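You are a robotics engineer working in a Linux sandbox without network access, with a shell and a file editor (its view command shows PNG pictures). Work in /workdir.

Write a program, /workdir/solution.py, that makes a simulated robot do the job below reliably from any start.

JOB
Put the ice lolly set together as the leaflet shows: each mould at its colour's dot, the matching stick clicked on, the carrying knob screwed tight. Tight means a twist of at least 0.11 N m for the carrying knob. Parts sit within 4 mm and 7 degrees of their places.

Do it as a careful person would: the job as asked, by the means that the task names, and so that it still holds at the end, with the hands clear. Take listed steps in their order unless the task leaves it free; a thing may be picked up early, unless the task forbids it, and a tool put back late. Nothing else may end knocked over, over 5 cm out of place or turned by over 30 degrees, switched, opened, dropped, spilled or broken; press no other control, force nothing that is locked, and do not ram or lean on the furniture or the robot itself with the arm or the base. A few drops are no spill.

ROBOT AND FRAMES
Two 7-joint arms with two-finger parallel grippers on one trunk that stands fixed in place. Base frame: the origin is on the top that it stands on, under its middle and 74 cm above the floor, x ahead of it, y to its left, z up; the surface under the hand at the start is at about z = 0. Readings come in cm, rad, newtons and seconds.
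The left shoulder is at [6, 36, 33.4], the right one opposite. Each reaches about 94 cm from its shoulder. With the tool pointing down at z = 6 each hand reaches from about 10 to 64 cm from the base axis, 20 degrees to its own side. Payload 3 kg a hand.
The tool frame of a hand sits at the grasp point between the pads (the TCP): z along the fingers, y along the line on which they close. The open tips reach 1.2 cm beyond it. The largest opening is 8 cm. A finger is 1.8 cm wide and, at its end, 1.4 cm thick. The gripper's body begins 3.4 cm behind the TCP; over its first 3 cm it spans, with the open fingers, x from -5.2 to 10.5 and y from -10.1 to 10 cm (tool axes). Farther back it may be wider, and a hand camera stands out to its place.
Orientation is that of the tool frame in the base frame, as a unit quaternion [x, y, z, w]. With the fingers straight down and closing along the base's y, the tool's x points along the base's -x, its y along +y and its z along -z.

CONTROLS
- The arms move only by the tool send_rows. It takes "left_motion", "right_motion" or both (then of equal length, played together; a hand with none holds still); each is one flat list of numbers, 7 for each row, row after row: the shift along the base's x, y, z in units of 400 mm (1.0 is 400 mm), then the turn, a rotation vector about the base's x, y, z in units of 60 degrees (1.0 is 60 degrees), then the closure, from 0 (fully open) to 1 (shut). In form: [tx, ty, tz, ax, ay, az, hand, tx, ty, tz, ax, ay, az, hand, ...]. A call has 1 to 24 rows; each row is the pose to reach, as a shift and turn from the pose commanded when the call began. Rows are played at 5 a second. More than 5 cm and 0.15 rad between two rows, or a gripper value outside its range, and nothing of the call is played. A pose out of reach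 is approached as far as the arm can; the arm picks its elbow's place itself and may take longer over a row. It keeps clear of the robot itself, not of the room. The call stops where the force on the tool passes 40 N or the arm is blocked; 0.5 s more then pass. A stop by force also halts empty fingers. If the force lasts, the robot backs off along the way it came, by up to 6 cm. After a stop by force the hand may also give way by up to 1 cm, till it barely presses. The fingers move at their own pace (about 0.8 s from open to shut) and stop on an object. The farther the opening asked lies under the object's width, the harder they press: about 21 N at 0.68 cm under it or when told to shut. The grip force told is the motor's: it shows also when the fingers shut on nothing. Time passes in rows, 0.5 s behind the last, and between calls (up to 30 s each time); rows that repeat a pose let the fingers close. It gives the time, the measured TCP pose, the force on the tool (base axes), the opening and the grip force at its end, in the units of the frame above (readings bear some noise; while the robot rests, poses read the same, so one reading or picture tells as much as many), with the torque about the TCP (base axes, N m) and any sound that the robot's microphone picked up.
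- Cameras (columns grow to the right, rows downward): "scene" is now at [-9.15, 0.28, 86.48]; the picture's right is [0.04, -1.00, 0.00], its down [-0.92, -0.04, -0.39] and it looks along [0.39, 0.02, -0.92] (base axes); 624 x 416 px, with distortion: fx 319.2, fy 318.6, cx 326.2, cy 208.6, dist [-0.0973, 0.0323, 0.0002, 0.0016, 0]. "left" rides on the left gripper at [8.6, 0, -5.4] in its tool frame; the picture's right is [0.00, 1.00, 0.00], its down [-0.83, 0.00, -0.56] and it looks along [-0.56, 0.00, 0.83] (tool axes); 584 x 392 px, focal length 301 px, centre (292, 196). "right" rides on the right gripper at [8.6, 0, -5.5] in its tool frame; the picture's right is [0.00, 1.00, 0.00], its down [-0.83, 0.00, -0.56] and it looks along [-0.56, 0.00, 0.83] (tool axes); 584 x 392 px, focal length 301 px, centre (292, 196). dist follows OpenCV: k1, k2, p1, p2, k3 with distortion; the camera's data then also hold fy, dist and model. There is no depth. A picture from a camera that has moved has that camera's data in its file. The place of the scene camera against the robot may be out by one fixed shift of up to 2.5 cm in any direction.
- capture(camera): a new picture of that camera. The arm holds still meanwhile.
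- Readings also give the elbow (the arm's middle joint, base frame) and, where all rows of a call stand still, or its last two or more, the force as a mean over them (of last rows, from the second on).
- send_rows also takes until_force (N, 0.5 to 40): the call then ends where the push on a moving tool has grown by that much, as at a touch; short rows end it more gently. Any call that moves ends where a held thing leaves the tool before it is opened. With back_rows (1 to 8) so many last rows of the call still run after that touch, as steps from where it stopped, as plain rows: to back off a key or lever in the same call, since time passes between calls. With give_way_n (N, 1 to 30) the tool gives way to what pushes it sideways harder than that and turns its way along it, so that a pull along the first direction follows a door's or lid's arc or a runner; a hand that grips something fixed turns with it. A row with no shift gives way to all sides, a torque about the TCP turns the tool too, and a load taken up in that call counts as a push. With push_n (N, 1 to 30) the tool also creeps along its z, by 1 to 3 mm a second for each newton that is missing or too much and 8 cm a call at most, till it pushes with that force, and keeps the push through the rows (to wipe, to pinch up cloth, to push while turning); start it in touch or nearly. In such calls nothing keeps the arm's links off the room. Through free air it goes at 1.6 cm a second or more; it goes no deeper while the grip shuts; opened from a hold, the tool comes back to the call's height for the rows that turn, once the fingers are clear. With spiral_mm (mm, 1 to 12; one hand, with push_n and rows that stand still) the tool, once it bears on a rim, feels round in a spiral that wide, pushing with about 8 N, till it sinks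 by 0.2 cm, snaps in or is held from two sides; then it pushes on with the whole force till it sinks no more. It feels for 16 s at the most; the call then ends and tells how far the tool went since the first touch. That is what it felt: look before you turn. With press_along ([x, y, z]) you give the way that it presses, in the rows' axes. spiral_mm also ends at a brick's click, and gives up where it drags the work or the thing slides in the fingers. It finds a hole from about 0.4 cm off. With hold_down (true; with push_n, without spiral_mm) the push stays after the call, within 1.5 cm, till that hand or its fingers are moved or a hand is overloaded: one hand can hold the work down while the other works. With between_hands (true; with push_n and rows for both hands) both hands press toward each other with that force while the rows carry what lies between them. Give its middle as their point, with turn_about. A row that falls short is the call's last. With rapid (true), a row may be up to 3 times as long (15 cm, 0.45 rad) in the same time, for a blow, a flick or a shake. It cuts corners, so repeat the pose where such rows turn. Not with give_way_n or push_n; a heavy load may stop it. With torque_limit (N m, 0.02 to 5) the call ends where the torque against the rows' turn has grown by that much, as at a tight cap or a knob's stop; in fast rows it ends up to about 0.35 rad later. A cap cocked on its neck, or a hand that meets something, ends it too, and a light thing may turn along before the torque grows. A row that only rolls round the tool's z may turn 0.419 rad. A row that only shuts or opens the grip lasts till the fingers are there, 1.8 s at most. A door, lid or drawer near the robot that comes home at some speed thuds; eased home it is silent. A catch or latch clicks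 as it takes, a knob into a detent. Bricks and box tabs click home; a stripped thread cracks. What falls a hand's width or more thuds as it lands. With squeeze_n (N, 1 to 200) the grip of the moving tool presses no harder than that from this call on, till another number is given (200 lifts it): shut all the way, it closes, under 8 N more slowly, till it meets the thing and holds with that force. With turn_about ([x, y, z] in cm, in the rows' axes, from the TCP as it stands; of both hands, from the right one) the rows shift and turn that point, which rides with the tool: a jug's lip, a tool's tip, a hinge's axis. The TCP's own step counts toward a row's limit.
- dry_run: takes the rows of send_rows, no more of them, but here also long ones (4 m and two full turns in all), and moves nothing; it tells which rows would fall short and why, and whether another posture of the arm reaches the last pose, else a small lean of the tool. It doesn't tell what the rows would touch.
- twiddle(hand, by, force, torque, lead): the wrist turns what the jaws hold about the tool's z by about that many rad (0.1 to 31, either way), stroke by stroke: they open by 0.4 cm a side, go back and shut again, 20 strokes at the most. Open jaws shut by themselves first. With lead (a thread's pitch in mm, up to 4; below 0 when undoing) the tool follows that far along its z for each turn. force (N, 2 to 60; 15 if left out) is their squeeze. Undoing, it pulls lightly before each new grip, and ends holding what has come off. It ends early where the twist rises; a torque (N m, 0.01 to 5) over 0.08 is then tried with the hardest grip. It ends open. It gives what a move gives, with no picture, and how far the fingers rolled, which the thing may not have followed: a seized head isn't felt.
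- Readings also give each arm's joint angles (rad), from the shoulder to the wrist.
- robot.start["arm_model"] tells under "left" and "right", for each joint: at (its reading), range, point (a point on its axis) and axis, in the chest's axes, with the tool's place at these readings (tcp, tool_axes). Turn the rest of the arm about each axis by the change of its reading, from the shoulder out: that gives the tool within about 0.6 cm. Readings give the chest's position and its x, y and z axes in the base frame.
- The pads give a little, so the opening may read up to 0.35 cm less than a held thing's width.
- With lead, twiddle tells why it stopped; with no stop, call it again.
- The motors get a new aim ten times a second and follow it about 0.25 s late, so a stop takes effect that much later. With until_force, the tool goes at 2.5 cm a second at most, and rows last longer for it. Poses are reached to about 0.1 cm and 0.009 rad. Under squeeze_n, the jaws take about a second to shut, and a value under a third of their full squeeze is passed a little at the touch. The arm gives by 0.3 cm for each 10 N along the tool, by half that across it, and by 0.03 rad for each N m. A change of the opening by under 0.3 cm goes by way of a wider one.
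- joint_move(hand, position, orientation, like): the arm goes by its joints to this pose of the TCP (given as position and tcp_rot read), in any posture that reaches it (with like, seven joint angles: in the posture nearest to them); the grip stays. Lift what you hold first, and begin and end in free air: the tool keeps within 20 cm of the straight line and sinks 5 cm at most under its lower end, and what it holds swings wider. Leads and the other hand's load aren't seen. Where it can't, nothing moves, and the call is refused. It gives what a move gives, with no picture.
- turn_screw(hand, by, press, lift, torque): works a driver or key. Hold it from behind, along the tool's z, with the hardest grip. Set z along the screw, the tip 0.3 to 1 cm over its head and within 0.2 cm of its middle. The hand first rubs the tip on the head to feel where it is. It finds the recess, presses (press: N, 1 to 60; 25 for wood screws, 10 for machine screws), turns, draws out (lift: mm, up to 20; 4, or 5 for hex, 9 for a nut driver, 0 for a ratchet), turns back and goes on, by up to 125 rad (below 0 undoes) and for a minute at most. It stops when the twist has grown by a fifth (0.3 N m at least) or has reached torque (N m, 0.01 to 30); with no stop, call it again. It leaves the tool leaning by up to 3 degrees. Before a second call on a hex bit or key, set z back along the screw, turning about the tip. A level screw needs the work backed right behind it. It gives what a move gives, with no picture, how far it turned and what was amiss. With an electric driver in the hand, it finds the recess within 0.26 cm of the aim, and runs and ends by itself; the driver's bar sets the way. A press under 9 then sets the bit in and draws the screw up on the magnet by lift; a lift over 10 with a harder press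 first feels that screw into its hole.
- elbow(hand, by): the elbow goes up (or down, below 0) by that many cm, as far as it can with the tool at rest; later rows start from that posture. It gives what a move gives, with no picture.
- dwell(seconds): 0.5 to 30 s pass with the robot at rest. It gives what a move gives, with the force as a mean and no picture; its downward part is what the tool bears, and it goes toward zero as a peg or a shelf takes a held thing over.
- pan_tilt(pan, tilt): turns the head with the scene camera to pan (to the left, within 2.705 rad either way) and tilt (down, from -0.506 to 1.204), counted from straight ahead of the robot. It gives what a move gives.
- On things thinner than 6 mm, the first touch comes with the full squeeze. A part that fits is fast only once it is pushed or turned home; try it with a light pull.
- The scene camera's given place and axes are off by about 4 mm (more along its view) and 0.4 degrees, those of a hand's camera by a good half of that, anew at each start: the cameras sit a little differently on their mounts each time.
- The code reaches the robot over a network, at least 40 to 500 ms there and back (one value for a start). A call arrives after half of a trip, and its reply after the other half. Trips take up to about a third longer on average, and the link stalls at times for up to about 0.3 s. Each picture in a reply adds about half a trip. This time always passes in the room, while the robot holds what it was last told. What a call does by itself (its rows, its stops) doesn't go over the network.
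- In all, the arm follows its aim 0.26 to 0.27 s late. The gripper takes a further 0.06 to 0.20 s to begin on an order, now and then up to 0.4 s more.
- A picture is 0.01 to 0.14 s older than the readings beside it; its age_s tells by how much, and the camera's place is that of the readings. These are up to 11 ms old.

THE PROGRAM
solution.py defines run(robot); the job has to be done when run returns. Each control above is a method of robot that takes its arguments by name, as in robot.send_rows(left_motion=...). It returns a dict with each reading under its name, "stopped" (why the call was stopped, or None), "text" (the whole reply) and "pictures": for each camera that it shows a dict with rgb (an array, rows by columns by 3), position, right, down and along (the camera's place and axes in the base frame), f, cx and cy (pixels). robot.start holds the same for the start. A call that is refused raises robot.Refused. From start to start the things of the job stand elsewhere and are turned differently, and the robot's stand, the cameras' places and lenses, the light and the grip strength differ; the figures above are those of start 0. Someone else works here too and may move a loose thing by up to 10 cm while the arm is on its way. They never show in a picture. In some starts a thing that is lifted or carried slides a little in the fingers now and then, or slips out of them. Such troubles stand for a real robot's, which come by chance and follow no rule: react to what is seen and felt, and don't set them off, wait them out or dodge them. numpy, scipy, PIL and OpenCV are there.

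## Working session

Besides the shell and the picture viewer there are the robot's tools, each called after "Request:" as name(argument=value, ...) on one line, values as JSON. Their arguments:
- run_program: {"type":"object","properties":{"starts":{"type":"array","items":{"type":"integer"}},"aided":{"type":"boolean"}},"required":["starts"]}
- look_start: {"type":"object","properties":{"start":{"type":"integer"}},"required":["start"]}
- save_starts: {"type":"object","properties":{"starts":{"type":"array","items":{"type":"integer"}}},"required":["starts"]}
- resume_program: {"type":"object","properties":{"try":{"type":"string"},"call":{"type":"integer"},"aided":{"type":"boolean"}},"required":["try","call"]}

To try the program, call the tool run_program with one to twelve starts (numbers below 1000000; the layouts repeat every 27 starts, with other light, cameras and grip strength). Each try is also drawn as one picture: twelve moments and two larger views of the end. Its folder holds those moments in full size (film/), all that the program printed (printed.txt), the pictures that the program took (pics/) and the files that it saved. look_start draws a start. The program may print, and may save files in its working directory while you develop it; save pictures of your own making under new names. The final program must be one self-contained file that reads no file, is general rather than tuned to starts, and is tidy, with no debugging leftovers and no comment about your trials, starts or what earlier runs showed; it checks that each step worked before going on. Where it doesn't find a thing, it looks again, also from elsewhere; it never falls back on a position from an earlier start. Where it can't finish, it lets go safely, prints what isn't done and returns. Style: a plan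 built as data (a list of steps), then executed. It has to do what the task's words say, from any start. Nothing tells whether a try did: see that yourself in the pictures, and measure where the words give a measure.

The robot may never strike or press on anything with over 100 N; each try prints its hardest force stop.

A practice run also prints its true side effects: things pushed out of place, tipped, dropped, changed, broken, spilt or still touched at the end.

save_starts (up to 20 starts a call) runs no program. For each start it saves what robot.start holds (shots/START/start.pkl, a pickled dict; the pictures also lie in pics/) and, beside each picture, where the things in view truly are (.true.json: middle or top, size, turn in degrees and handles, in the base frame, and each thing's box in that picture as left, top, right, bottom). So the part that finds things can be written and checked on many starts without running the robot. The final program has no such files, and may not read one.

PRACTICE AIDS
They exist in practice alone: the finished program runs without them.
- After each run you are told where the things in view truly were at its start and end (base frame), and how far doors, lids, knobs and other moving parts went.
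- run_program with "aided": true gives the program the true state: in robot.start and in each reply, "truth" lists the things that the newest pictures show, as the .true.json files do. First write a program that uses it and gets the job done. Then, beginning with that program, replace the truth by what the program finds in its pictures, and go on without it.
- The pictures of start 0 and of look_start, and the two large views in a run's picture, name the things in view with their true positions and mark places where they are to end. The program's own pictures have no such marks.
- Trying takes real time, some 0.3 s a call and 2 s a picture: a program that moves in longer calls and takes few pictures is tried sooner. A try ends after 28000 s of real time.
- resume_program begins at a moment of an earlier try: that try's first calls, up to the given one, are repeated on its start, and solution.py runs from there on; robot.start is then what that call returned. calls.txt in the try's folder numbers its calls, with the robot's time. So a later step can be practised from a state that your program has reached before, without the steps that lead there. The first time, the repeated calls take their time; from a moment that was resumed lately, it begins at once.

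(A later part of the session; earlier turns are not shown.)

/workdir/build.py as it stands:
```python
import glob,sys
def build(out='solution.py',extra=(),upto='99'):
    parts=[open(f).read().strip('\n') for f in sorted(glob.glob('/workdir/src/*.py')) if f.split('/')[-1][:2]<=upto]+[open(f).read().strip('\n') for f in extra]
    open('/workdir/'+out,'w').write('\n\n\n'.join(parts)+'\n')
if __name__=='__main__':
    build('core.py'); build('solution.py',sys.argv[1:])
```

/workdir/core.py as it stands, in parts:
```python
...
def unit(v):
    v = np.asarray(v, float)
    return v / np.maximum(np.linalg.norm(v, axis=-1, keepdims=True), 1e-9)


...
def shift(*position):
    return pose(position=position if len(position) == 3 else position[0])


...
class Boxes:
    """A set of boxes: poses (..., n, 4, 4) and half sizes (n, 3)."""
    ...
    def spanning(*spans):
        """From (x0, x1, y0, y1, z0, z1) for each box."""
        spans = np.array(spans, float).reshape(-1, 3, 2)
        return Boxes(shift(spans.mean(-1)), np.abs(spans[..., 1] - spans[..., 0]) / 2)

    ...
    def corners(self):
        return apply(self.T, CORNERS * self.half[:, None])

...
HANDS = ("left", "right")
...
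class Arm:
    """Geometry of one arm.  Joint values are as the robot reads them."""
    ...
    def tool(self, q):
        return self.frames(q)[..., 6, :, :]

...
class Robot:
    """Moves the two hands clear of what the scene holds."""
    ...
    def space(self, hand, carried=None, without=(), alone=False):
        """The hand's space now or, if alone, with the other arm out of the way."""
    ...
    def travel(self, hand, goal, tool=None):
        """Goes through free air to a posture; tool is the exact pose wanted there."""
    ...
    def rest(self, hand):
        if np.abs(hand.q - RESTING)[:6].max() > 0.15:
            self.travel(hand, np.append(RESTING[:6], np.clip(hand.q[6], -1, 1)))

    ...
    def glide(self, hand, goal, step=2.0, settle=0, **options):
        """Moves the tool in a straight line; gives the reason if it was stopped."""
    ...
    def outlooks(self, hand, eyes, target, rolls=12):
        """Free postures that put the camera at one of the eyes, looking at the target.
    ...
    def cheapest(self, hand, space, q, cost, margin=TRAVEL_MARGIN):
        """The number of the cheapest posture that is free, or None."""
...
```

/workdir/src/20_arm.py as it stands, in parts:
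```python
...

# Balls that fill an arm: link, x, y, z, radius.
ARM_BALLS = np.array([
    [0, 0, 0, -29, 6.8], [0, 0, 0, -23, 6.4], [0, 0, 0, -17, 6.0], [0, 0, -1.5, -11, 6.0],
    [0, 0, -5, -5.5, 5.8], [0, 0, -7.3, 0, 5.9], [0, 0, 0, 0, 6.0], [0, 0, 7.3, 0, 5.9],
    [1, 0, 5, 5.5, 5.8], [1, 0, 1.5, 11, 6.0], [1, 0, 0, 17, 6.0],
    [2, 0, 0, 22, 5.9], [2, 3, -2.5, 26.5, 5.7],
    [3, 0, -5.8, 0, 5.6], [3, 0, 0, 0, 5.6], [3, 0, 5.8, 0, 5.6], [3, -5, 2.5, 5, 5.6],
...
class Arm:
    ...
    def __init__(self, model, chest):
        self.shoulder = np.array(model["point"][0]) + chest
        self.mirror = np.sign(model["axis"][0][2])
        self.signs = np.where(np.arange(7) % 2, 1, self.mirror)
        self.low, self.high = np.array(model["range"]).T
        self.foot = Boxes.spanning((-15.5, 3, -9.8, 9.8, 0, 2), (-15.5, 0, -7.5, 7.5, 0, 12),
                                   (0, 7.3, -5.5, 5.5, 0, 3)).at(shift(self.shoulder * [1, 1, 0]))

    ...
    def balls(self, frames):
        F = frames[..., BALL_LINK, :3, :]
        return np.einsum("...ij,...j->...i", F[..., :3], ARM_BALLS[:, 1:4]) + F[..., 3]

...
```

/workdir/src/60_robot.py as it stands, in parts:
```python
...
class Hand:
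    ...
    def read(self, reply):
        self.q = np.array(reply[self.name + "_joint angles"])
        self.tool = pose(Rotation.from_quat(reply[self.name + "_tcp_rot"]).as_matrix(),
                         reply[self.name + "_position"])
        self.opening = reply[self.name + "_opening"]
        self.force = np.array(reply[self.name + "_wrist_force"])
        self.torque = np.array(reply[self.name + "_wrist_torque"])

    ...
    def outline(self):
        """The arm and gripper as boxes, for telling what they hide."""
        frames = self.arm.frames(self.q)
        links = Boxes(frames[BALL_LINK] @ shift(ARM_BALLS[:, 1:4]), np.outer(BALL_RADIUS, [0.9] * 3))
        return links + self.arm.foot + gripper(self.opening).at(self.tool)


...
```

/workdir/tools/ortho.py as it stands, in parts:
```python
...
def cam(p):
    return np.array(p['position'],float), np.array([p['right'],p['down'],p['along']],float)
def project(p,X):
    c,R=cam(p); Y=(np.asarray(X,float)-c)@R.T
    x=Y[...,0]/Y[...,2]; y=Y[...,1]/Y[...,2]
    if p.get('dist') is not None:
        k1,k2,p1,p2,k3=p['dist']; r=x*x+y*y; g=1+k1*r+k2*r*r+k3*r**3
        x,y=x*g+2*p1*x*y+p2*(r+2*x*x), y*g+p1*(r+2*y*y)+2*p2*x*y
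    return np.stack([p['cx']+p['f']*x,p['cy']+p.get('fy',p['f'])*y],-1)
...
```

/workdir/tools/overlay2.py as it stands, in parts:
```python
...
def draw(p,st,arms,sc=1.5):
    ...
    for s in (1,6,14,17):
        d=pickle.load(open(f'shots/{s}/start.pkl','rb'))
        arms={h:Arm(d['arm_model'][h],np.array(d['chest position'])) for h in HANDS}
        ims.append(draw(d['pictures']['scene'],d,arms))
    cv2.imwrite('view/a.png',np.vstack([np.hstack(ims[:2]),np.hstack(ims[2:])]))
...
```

Request:
run_program(starts=[13], aided=true)

```text
start 13: the program ran to its end; ended at 38 s after 32 calls; force stops 0; side effects: none; picture: runs/007_start13/film.png
truly, at the start (base frame, cm): lolly rack middle [33.0, 3.5, 3.2], turned -163.0 degrees; red lolly mould middle [34.5, 28.5, 4.5], turned -90.0 degrees; orange lolly mould middle [37.2, 43.0, 4.0], turned 107.0 degrees; yellow lolly mould middle [34.5, 20.7, 4.5], turned -90.0 degrees; green lolly mould middle [42.0, 20.7, 4.5], turned -90.0 degrees; blue lolly mould middle [34.5, 36.3, 4.5], turned -90.0 degrees; purple lolly mould middle [42.0, 28.5, 4.5], turned -90.0 degrees; red lolly stick middle [32.9, -53.9, 1.9], turned -171.0 degrees; orange lolly stick middle [19.8, -33.6, 2.2], turned -32.0 degrees; yellow lolly stick middle [39.3, -21.7, 5.9], turned -92.0 degrees; green lolly stick middle [20.2, -21.1, 3.0], turned 80.0 degrees; blue lolly stick middle [39.6, -13.9, 5.9], turned -92.0 degrees; purple lolly stick middle [20.9, -26.4, 2.2], turned -96.0 degrees; carrying knob middle [27.0, 28.5, 5.7], turned 90.0 degrees; orange t-shirt middle [61.8, -40.3, 3.6]; green t-shirt middle [61.2, 41.7, 3.2]
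truly, at the end (base frame, cm): lolly rack middle [33.0, 3.5, 3.2], turned -163.0 degrees; red lolly mould middle [34.5, 28.5, 4.5], turned -90.0 degrees; orange lolly mould middle [37.2, 43.0, 4.0], turned 107.0 degrees; yellow lolly mould middle [34.5, 20.7, 4.5], turned -90.0 degrees; green lolly mould middle [42.0, 20.7, 4.5], turned -90.0 degrees; blue lolly mould middle [34.5, 36.3, 4.5], turned -90.0 degrees; purple lolly mould middle [42.0, 28.5, 4.5], turned -90.0 degrees; red lolly stick middle [32.9, -53.9, 1.9], turned -171.0 degrees; orange lolly stick middle [19.8, -33.6, 2.2], turned -32.0 degrees; yellow lolly stick middle [39.3, -21.7, 5.9], turned -92.0 degrees; green lolly stick middle [20.2, -21.1, 3.0], turned 80.0 degrees; blue lolly stick middle [39.6, -13.9, 5.9], turned -92.0 degrees; purple lolly stick middle [20.9, -26.4, 2.2], turned -96.0 degrees; carrying knob middle [27.0, 28.5, 5.7], turned 90.0 degrees; second window sash middle [85.4, 13.3, 75.0], turned to 0.0 degrees (shut 0.0, open 80.0)
truly, parts that move: second window sash turns from 0 (shut) to 80 (open) degrees: 0 at the start, 0 to 0 on the way, 0 at the end
right pole [ 0.07 -0.09  0.3   2.1   0.38  2.21 -0.75] [ 0.09  0.01 -0.09  0.   -0.    0.    0.  ]
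right pole [ 0.22 -0.85  0.19  2.21  0.71  2.37 -0.86] [ 0.01 -0.   -0.01  0.    0.   -0.    0.  ]
right left arm [-0.08 -0.32  0.31  2.02  0.98  1.85 -1.96] [ 0.04  0.   -0.03  0.   -0.01 -0.01  0.  ]
right left arm [-0.15 -0.41  0.28  1.94  1.26  1.77 -1.74] [-0.01  0.    0.01 -0.   -0.    0.    0.  ]
right sill [-0.32 -0.51  0.26  2.46  0.59  1.1  -0.64] [ 0.01 -0.   -0.01  0.   -0.   -0.   -0.  ]
left pole [ 0.28 -0.21  0.16  2.21  0.31  2.02 -1.19] [ 0.03  0.   -0.03  0.   -0.   -0.    0.  ]
left pole [ 0.55 -1.    0.34  2.64  0.48  1.81 -0.86] [-0.02 -0.01  0.02  0.    0.01  0.01 -0.01]
left right arm [-0.09 -0.32  0.32  2.02  0.98  1.85 -1.96] [ 0.04  0.01 -0.03 -0.   -0.01 -0.01  0.  ]
left right arm [-0.16 -0.41  0.29  1.94  1.27  1.77 -1.74] [-0.   -0.    0.   -0.   -0.01 -0.    0.  ]
left sill [-0.25 -0.62  0.08  2.55  0.44  0.99 -1.19] [ 0.03  0.   -0.03  0.   -0.01 -0.    0.01]
```

```bash
cd /workdir && cat > tools/overlay3.py <<'E'
import sys; sys.path[:0]=['/workdir','/workdir/tools']
from overlay2 import *
d=pickle.load(open('shots/13/start.pkl','rb'))
arms={h:Arm(d['arm_model'][h],np.array(d['chest position'])) for h in HANDS}
L=pickle.load(open('runs/007_start13/log.pkl','rb')); ims=[]
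for l in L:
    st={}
    for h in HANDS: st[h+'_joint angles']=l['q'][h]; st[h+'_opening']=8
    ims.append(draw(l['pic'],st,arms,1.05)[:410,:610])
ims.append(ims[0]*0)
cv2.imwrite('view/a.png',np.vstack([np.hstack(ims[k:k+3]) for k in range(0,12,3)]))
E
python tools/overlay3.py; cat runs/007_start13/calls.txt | cut -c1-150 | head -12
```

```text
1 1.0 s send_rows
2 2.0 s send_rows
3 3.9 s joint_move
4 5.1 s send_rows
5 6.6 s send_rows
6 8.6 s joint_move
7 8.6 s capture
8 11.1 s joint_move
9 12.3 s joint_move
10 12.4 s capture
11 14.5 s joint_move
12 14.5 s capture
```

View /workdir/view/a.png

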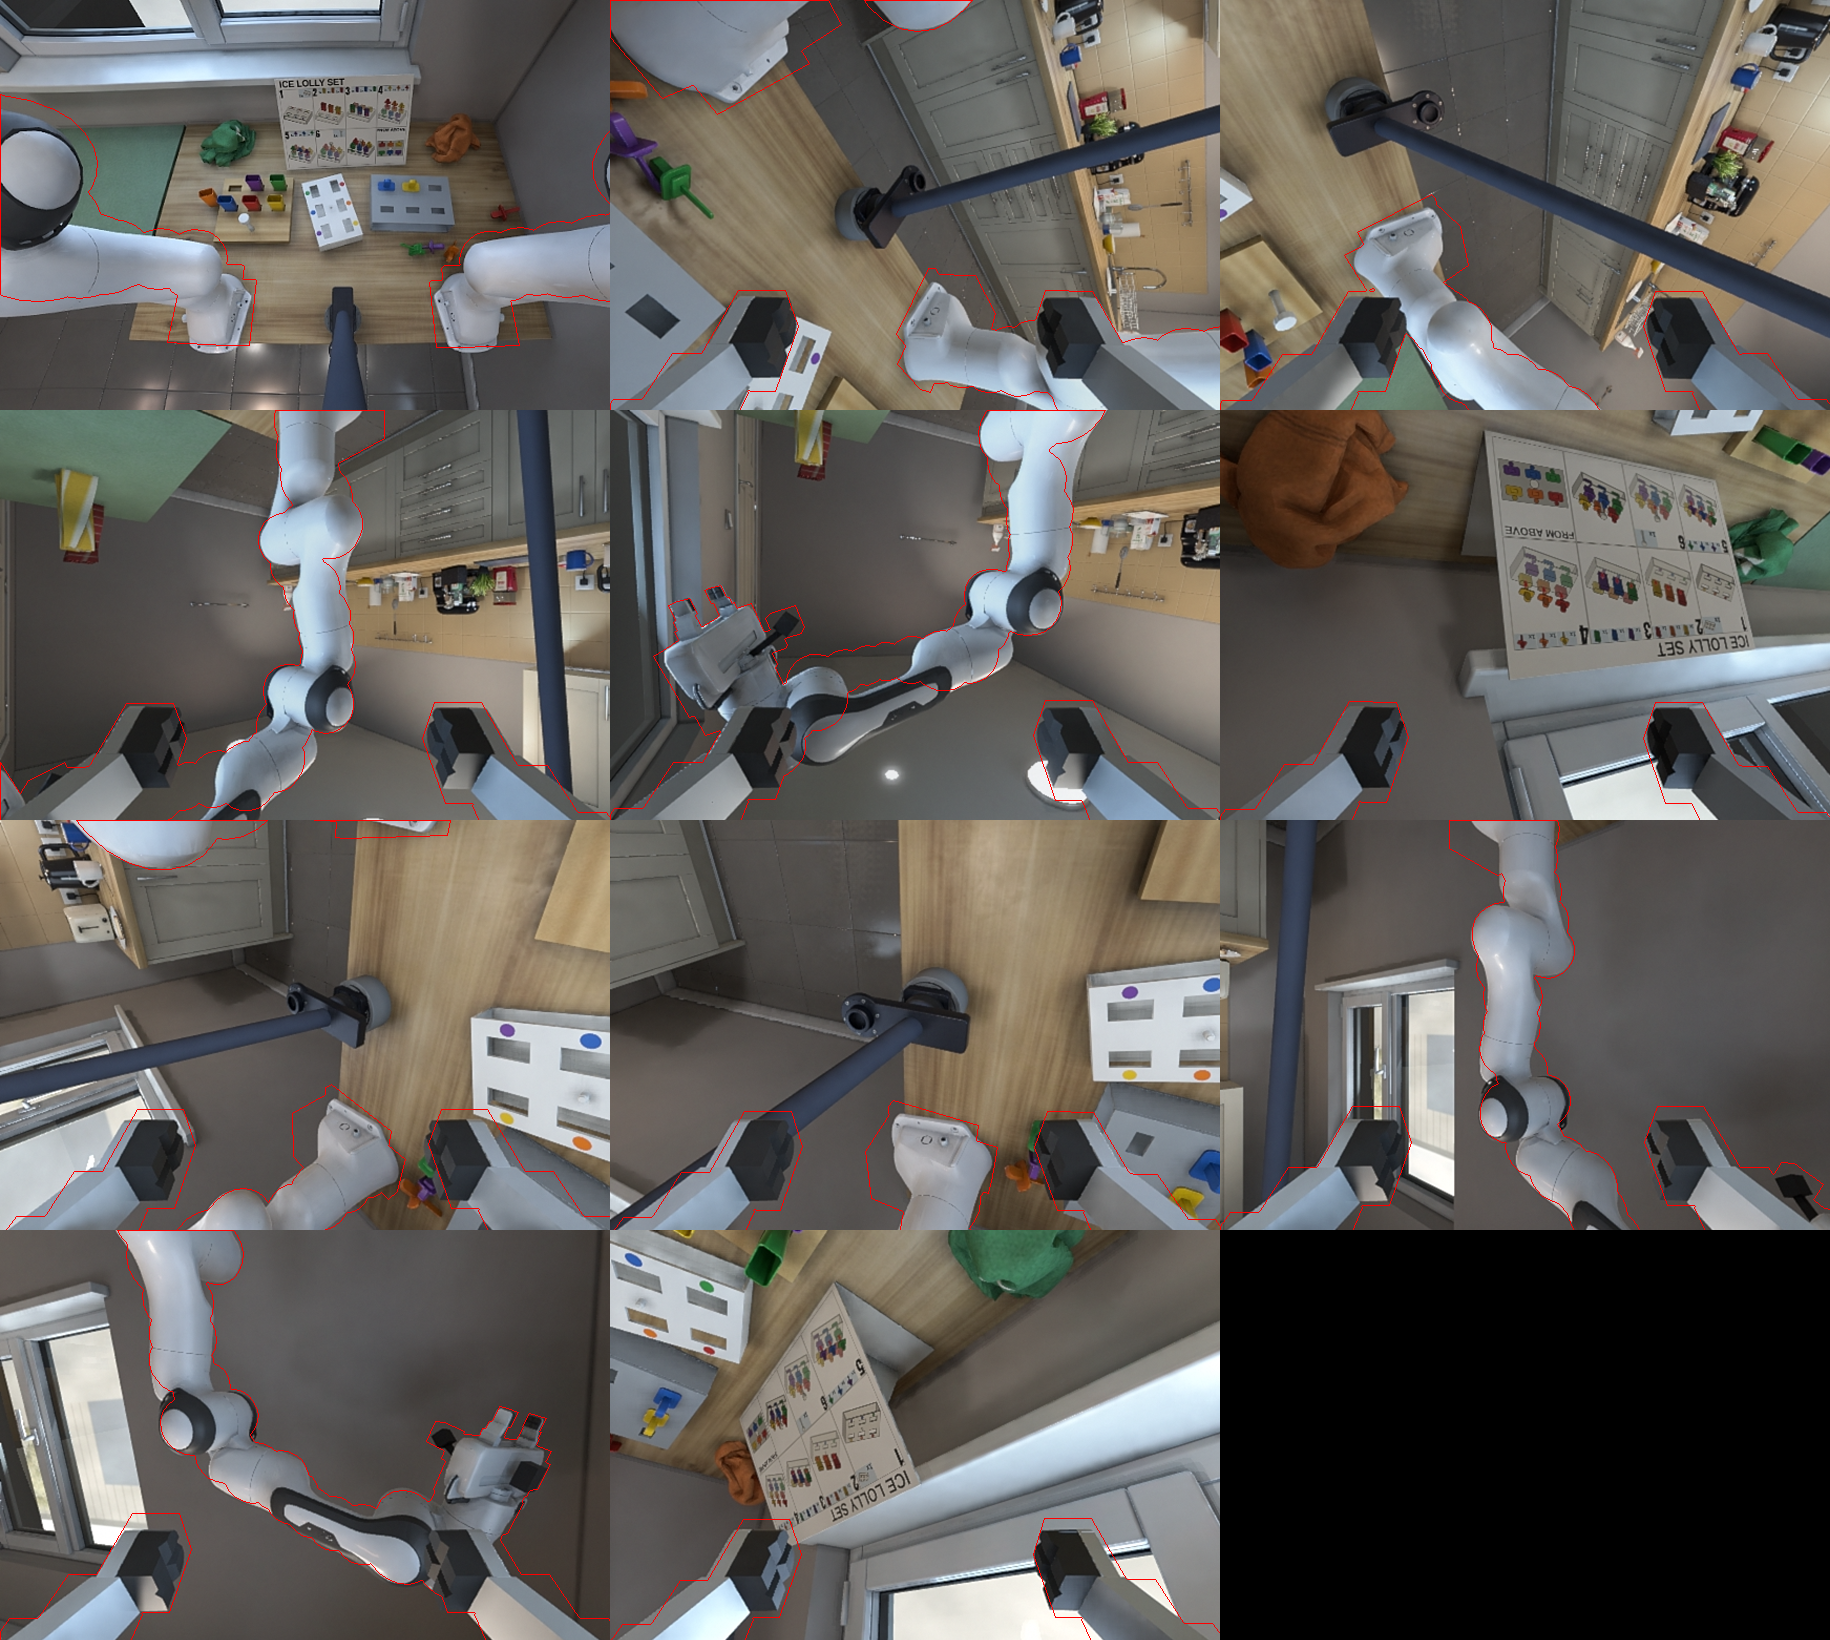

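```bash
cd /workdir && python - <<'E'
s=open('src/20_arm.py').read()
s=s.replace('np.einsum("...ij,...j->...i", F[..., :3], ARM_BALLS[:, 1:4])','np.einsum("...ij,...j->...i", F[..., :3], self.ball_places)')
s=s.replace("        self.foot = ","        self.ball_places = ARM_BALLS[:, 1:4] * [1, self.mirror, 1]\n        self.foot = ")
s=s.replace("# Balls that fill an arm: link, x, y, z, radius.","# Balls that fill the right arm (link, x, y, z, radius); the left is its mirror image.")
open('src/20_arm.py','w').write(s)
s=open('src/60_robot.py').read()
s=s.replace("shift(ARM_BALLS[:, 1:4])","shift(self.arm.ball_places)")
open('src/60_robot.py','w').write(s)
E
python build.py; cat > /tmp/t.py <<'E'
import sys; sys.path[:0]=['/workdir','/workdir/tools']
from overlay2 import *
d=pickle.load(open('shots/13/start.pkl','rb'))
arms={h:Arm(d['arm_model'][h],np.array(d['chest position'])) for h in HANDS}
L=pickle.load(open('runs/007_start13/log.pkl','rb')); ims=[]
def tri(obs):
    A=np.zeros((3,3));b=np.zeros(3)
    for i,u,v in obs:
        p=L[i]['pic']; c,R=cam(p); u=(u-i%3*610)/1.05; v=(v-i//3*410)/1.05
        r=unit(np.array([(u-292)/301.3,(v-196)/301.3,1])@R); M=np.eye(3)-np.outer(r,r); A+=M; b+=M@c
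    return np.linalg.solve(A,b).round(1)
print('tip a',tri([(6,362,1046),(7,966,1052)]),'tip b',tri([(6,366,1017),(7,968,1017)]),'pole foot',tri([(6,328,1018),(7,912,1028),(1,895,208),(2,1381,126)]))
print('sill corner',tri([(5,1461,655),(10,790,1545)]))
for s in range(27):
    d=pickle.load(open(f'shots/{s}/start.pkl','rb')); print(s,d['pictures']['scene']['position'],d['head pan, tilt'],end='; ')
extra=Boxes.spanning((-6,5.5,-5.3,5.3,0,9),(-12,8,-3.5,3.5,8,17),(-14,3,-3,3,15,95))
for i in (4,3,1,2,6,7):
    l=L[i]; st={}
    for h in HANDS: st[h+'_joint angles']=l['q'][h]; st[h+'_opening']=8
    im=draw(l['pic'],st,arms,1.05)[:410,:610].copy(); c,R=cam(l['pic'])
    for box in extra.corners():
        if ((box-c)@R[2]).min()>3: cv2.polylines(im,[cv2.convexHull((project(l['pic'],box)*1.05).astype(np.int32))],1,(0,255,0),1)
    ims.append(im)
cv2.imwrite('view/a.png',np.vstack([np.hstack(ims[k:k+3]) for k in range(0,6,3)]))
E
python /tmp/t.py
```

```text
tip a [ 7.  -2.7  9.6] tip b [6.7 2.3 9. ] pole foot [-0.3 -0.2 10.5]
sill corner [ 69.3 -25.9  23.2]
0 [-9.15  0.28 86.48] [0.042, 1.169]; 1 [-8.29 -0.54 87.17] [-0.07, 1.075]; 2 [-9.39  0.94 86.37] [0.141, 1.187]; 3 [-8.78 -0.12 86.75] [-0.017, 1.129]; 4 [-8.37  0.25 87.08] [0.033, 1.086]; 5 [-8.48 -3.16 87.55] [-0.398, 1.026]; 6 [-8.7  -0.73 86.85] [-0.099, 1.117]; 7 [-8.53 -0.34 86.95] [-0.045, 1.103]; 8 [-8.97 -1.61 86.75] [-0.225, 1.131]; 9 [-9.23 -1.12 86.49] [-0.164, 1.168]; 10 [-8.86  0.26 86.7 ] [0.037, 1.138]; 11 [-8.84 -0.64 86.73] [-0.087, 1.134]; 12 [-8.84 -0.53 86.71] [-0.073, 1.134]; 13 [-8.970e+00  4.000e-02  8.661e+01] [0.005, 1.15]; 14 [-8.79 -1.4  86.85] [-0.192, 1.115]; 15 [-8.71 -0.25 86.8 ] [-0.035, 1.122]; 16 [-8.91 -2.04 86.87] [-0.281, 1.114]; 17 [-9.19 -2.2  86.7 ] [-0.312, 1.136]; 18 [-8.85 -0.43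 86.72] [-0.061, 1.136]; 19 [-9.09 -0.81 86.56] [-0.117, 1.157]; 20 [-8.99  0.41 86.6 ] [0.058, 1.152]; 21 [-8.74 -0.27 86.78] [-0.037, 1.126]; 22 [-8.86 -0.89 86.74] [-0.124, 1.131]; 23 [-8.69 -0.68 86.86] [-0.093, 1.117]; 24 [-8.35  0.97 87.15] [0.126, 1.077]; 25 [-8.43 -1.34 87.14] [-0.175, 1.079]; 26 [-8.63 -1.4  86.97] [-0.187, 1.1]; 
```

View /workdir/view/a.png

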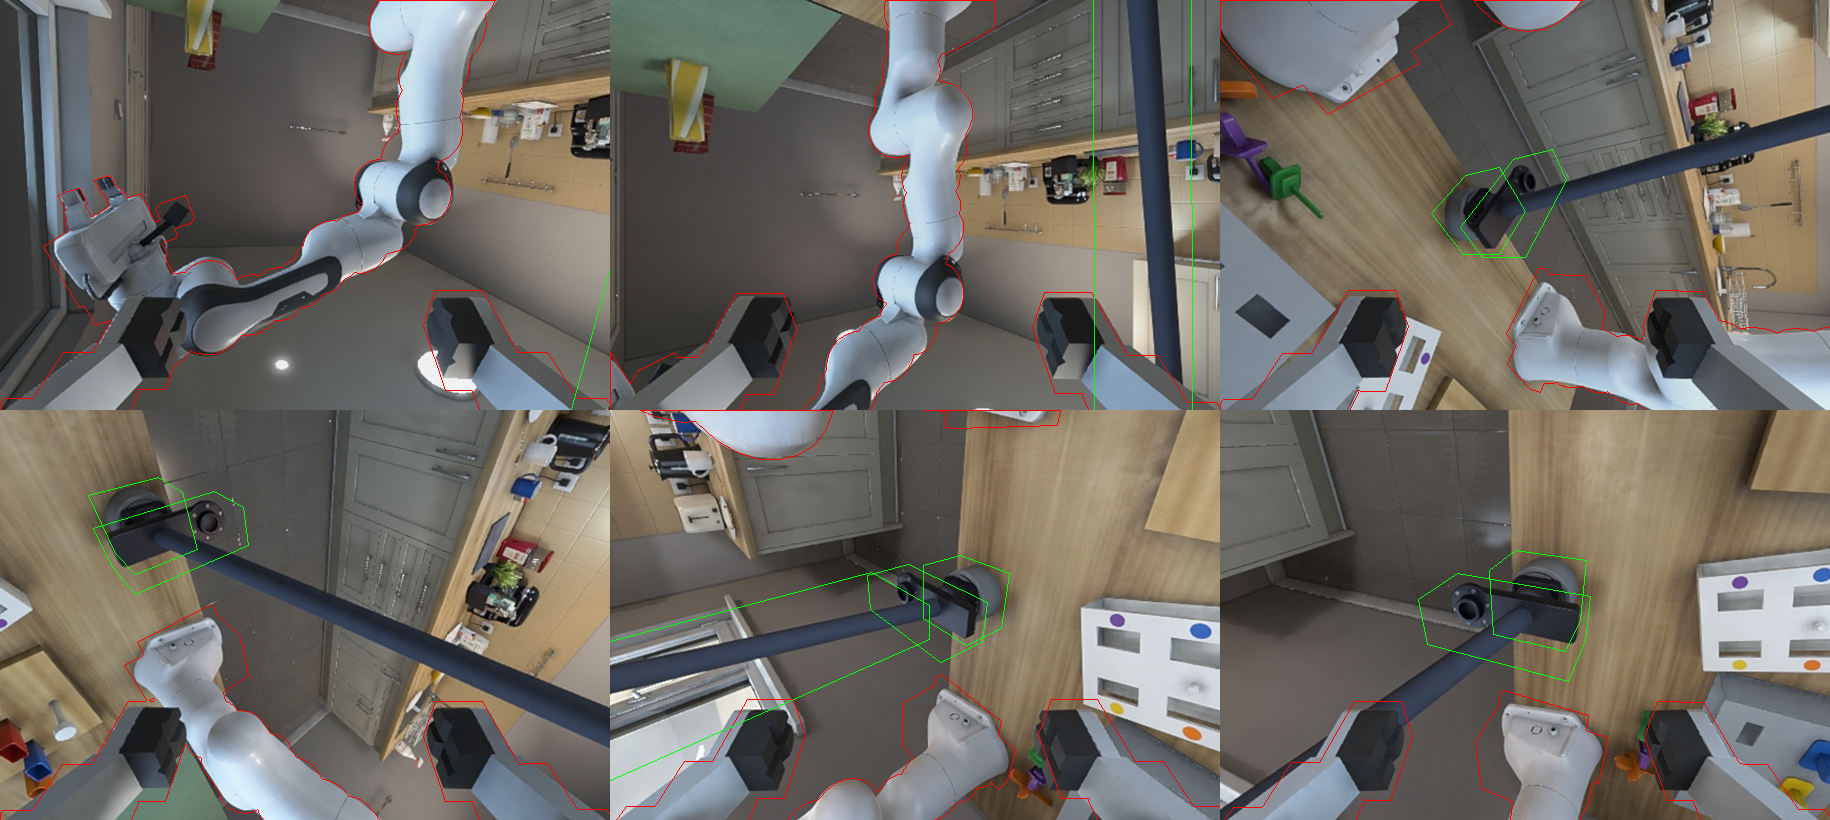

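```bash
cd /workdir
cat > /tmp/survey1.py <<'E'
import pickle
class Scene0:
    def __init__(s):
        s.room=Boxes.spanning((-100,100,-100,100,-10,0),(-16,8,-6.5,6.5,0,100),(-100,100,-100,-54,0,200),(64,100,-100,100,0,200))
        s.b=s.room+Boxes.spanning((16,100,-100,100,0,27))
    def solids(s,without=()): return s.b
LOG=[]
def shot(R,cam,tag=''):
    r=R.link.capture(camera=cam)
    LOG.append(dict(cam=cam,tag=tag,pic=r['pictures'][cam],truth=r.get('truth'),q={h.name:h.q for h in R.hands},tool={h.name:h.tool for h in R.hands},opening={h.name:h.opening for h in R.hands}))
def look(R,h,eye,target,tag=''):
    eyes=np.array(eye,float)+np.array([[0,0,0],[4,0,0],[-4,0,0],[0,4,0],[0,-4,0],[0,0,4]])
    q,c,i=R.outlooks(h,eyes,target); k=R.cheapest(h,R.space(h),q,c+0.3*(i>0))
    if k is None: print('none',tag); return
    try: R.travel(h,q[k])
    except Trouble as e: print(e); return
    shot(R,h.name,tag)
def run(robot):
    S=Scene0(); R=Robot(robot,S); L,Rt=R.hands
    for h in R.hands:
        up=shift(0,0,max(0,36-h.tool[2,3]))@h.tool; R.glide(h,up,4)
        if up[0,3]>52: R.glide(h,shift(52-up[0,3],0,2)@up,4)
        R.rest(h)
    shot(R,'scene','rest')
    for h in R.hands:
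        m=np.array([1,1 if h is L else -1,1])
        for e,t in (((50,38,44),(48,42,0)),((34,42,42),(24,42,0)),((26,14,42),(24,26,0)),((46,6,42),(38,6,0))):
            look(R,h,m*e,m*t,'survey')
        T={t['name']:t for l in LOG for t in l['truth']}
        lf=T['lolly leaflet']['centre']; keep=S.b
        S.b=S.room+Boxes.spanning((12,100,-100,100,0,11),(lf[0]-11,100,lf[1]-23,lf[1]+23,0,27))
        c=np.array(T['lolly rack']['centre'])*[1,1,0]+[0,0,5]
        look(R,h,c+m*[7,9,23],c,'rack'); look(R,h,c+m*[-4,-9,23],c,'rack')
        for n,t in T.items():
            if (h is Rt and 'stick' in n and t['centre'][2]<5.5) or (h is L and 'knob' in n):
                c=np.array(t['centre']); d=unit(np.array([35,-10 if h is Rt else 15,60])-c); look(R,h,c+24*d,c,n)
        R.rest(h); S.b=keep
    pickle.dump(LOG,open('log.pkl','wb'))
E
python build.py /tmp/survey1.py
```

```text
(no output)
```

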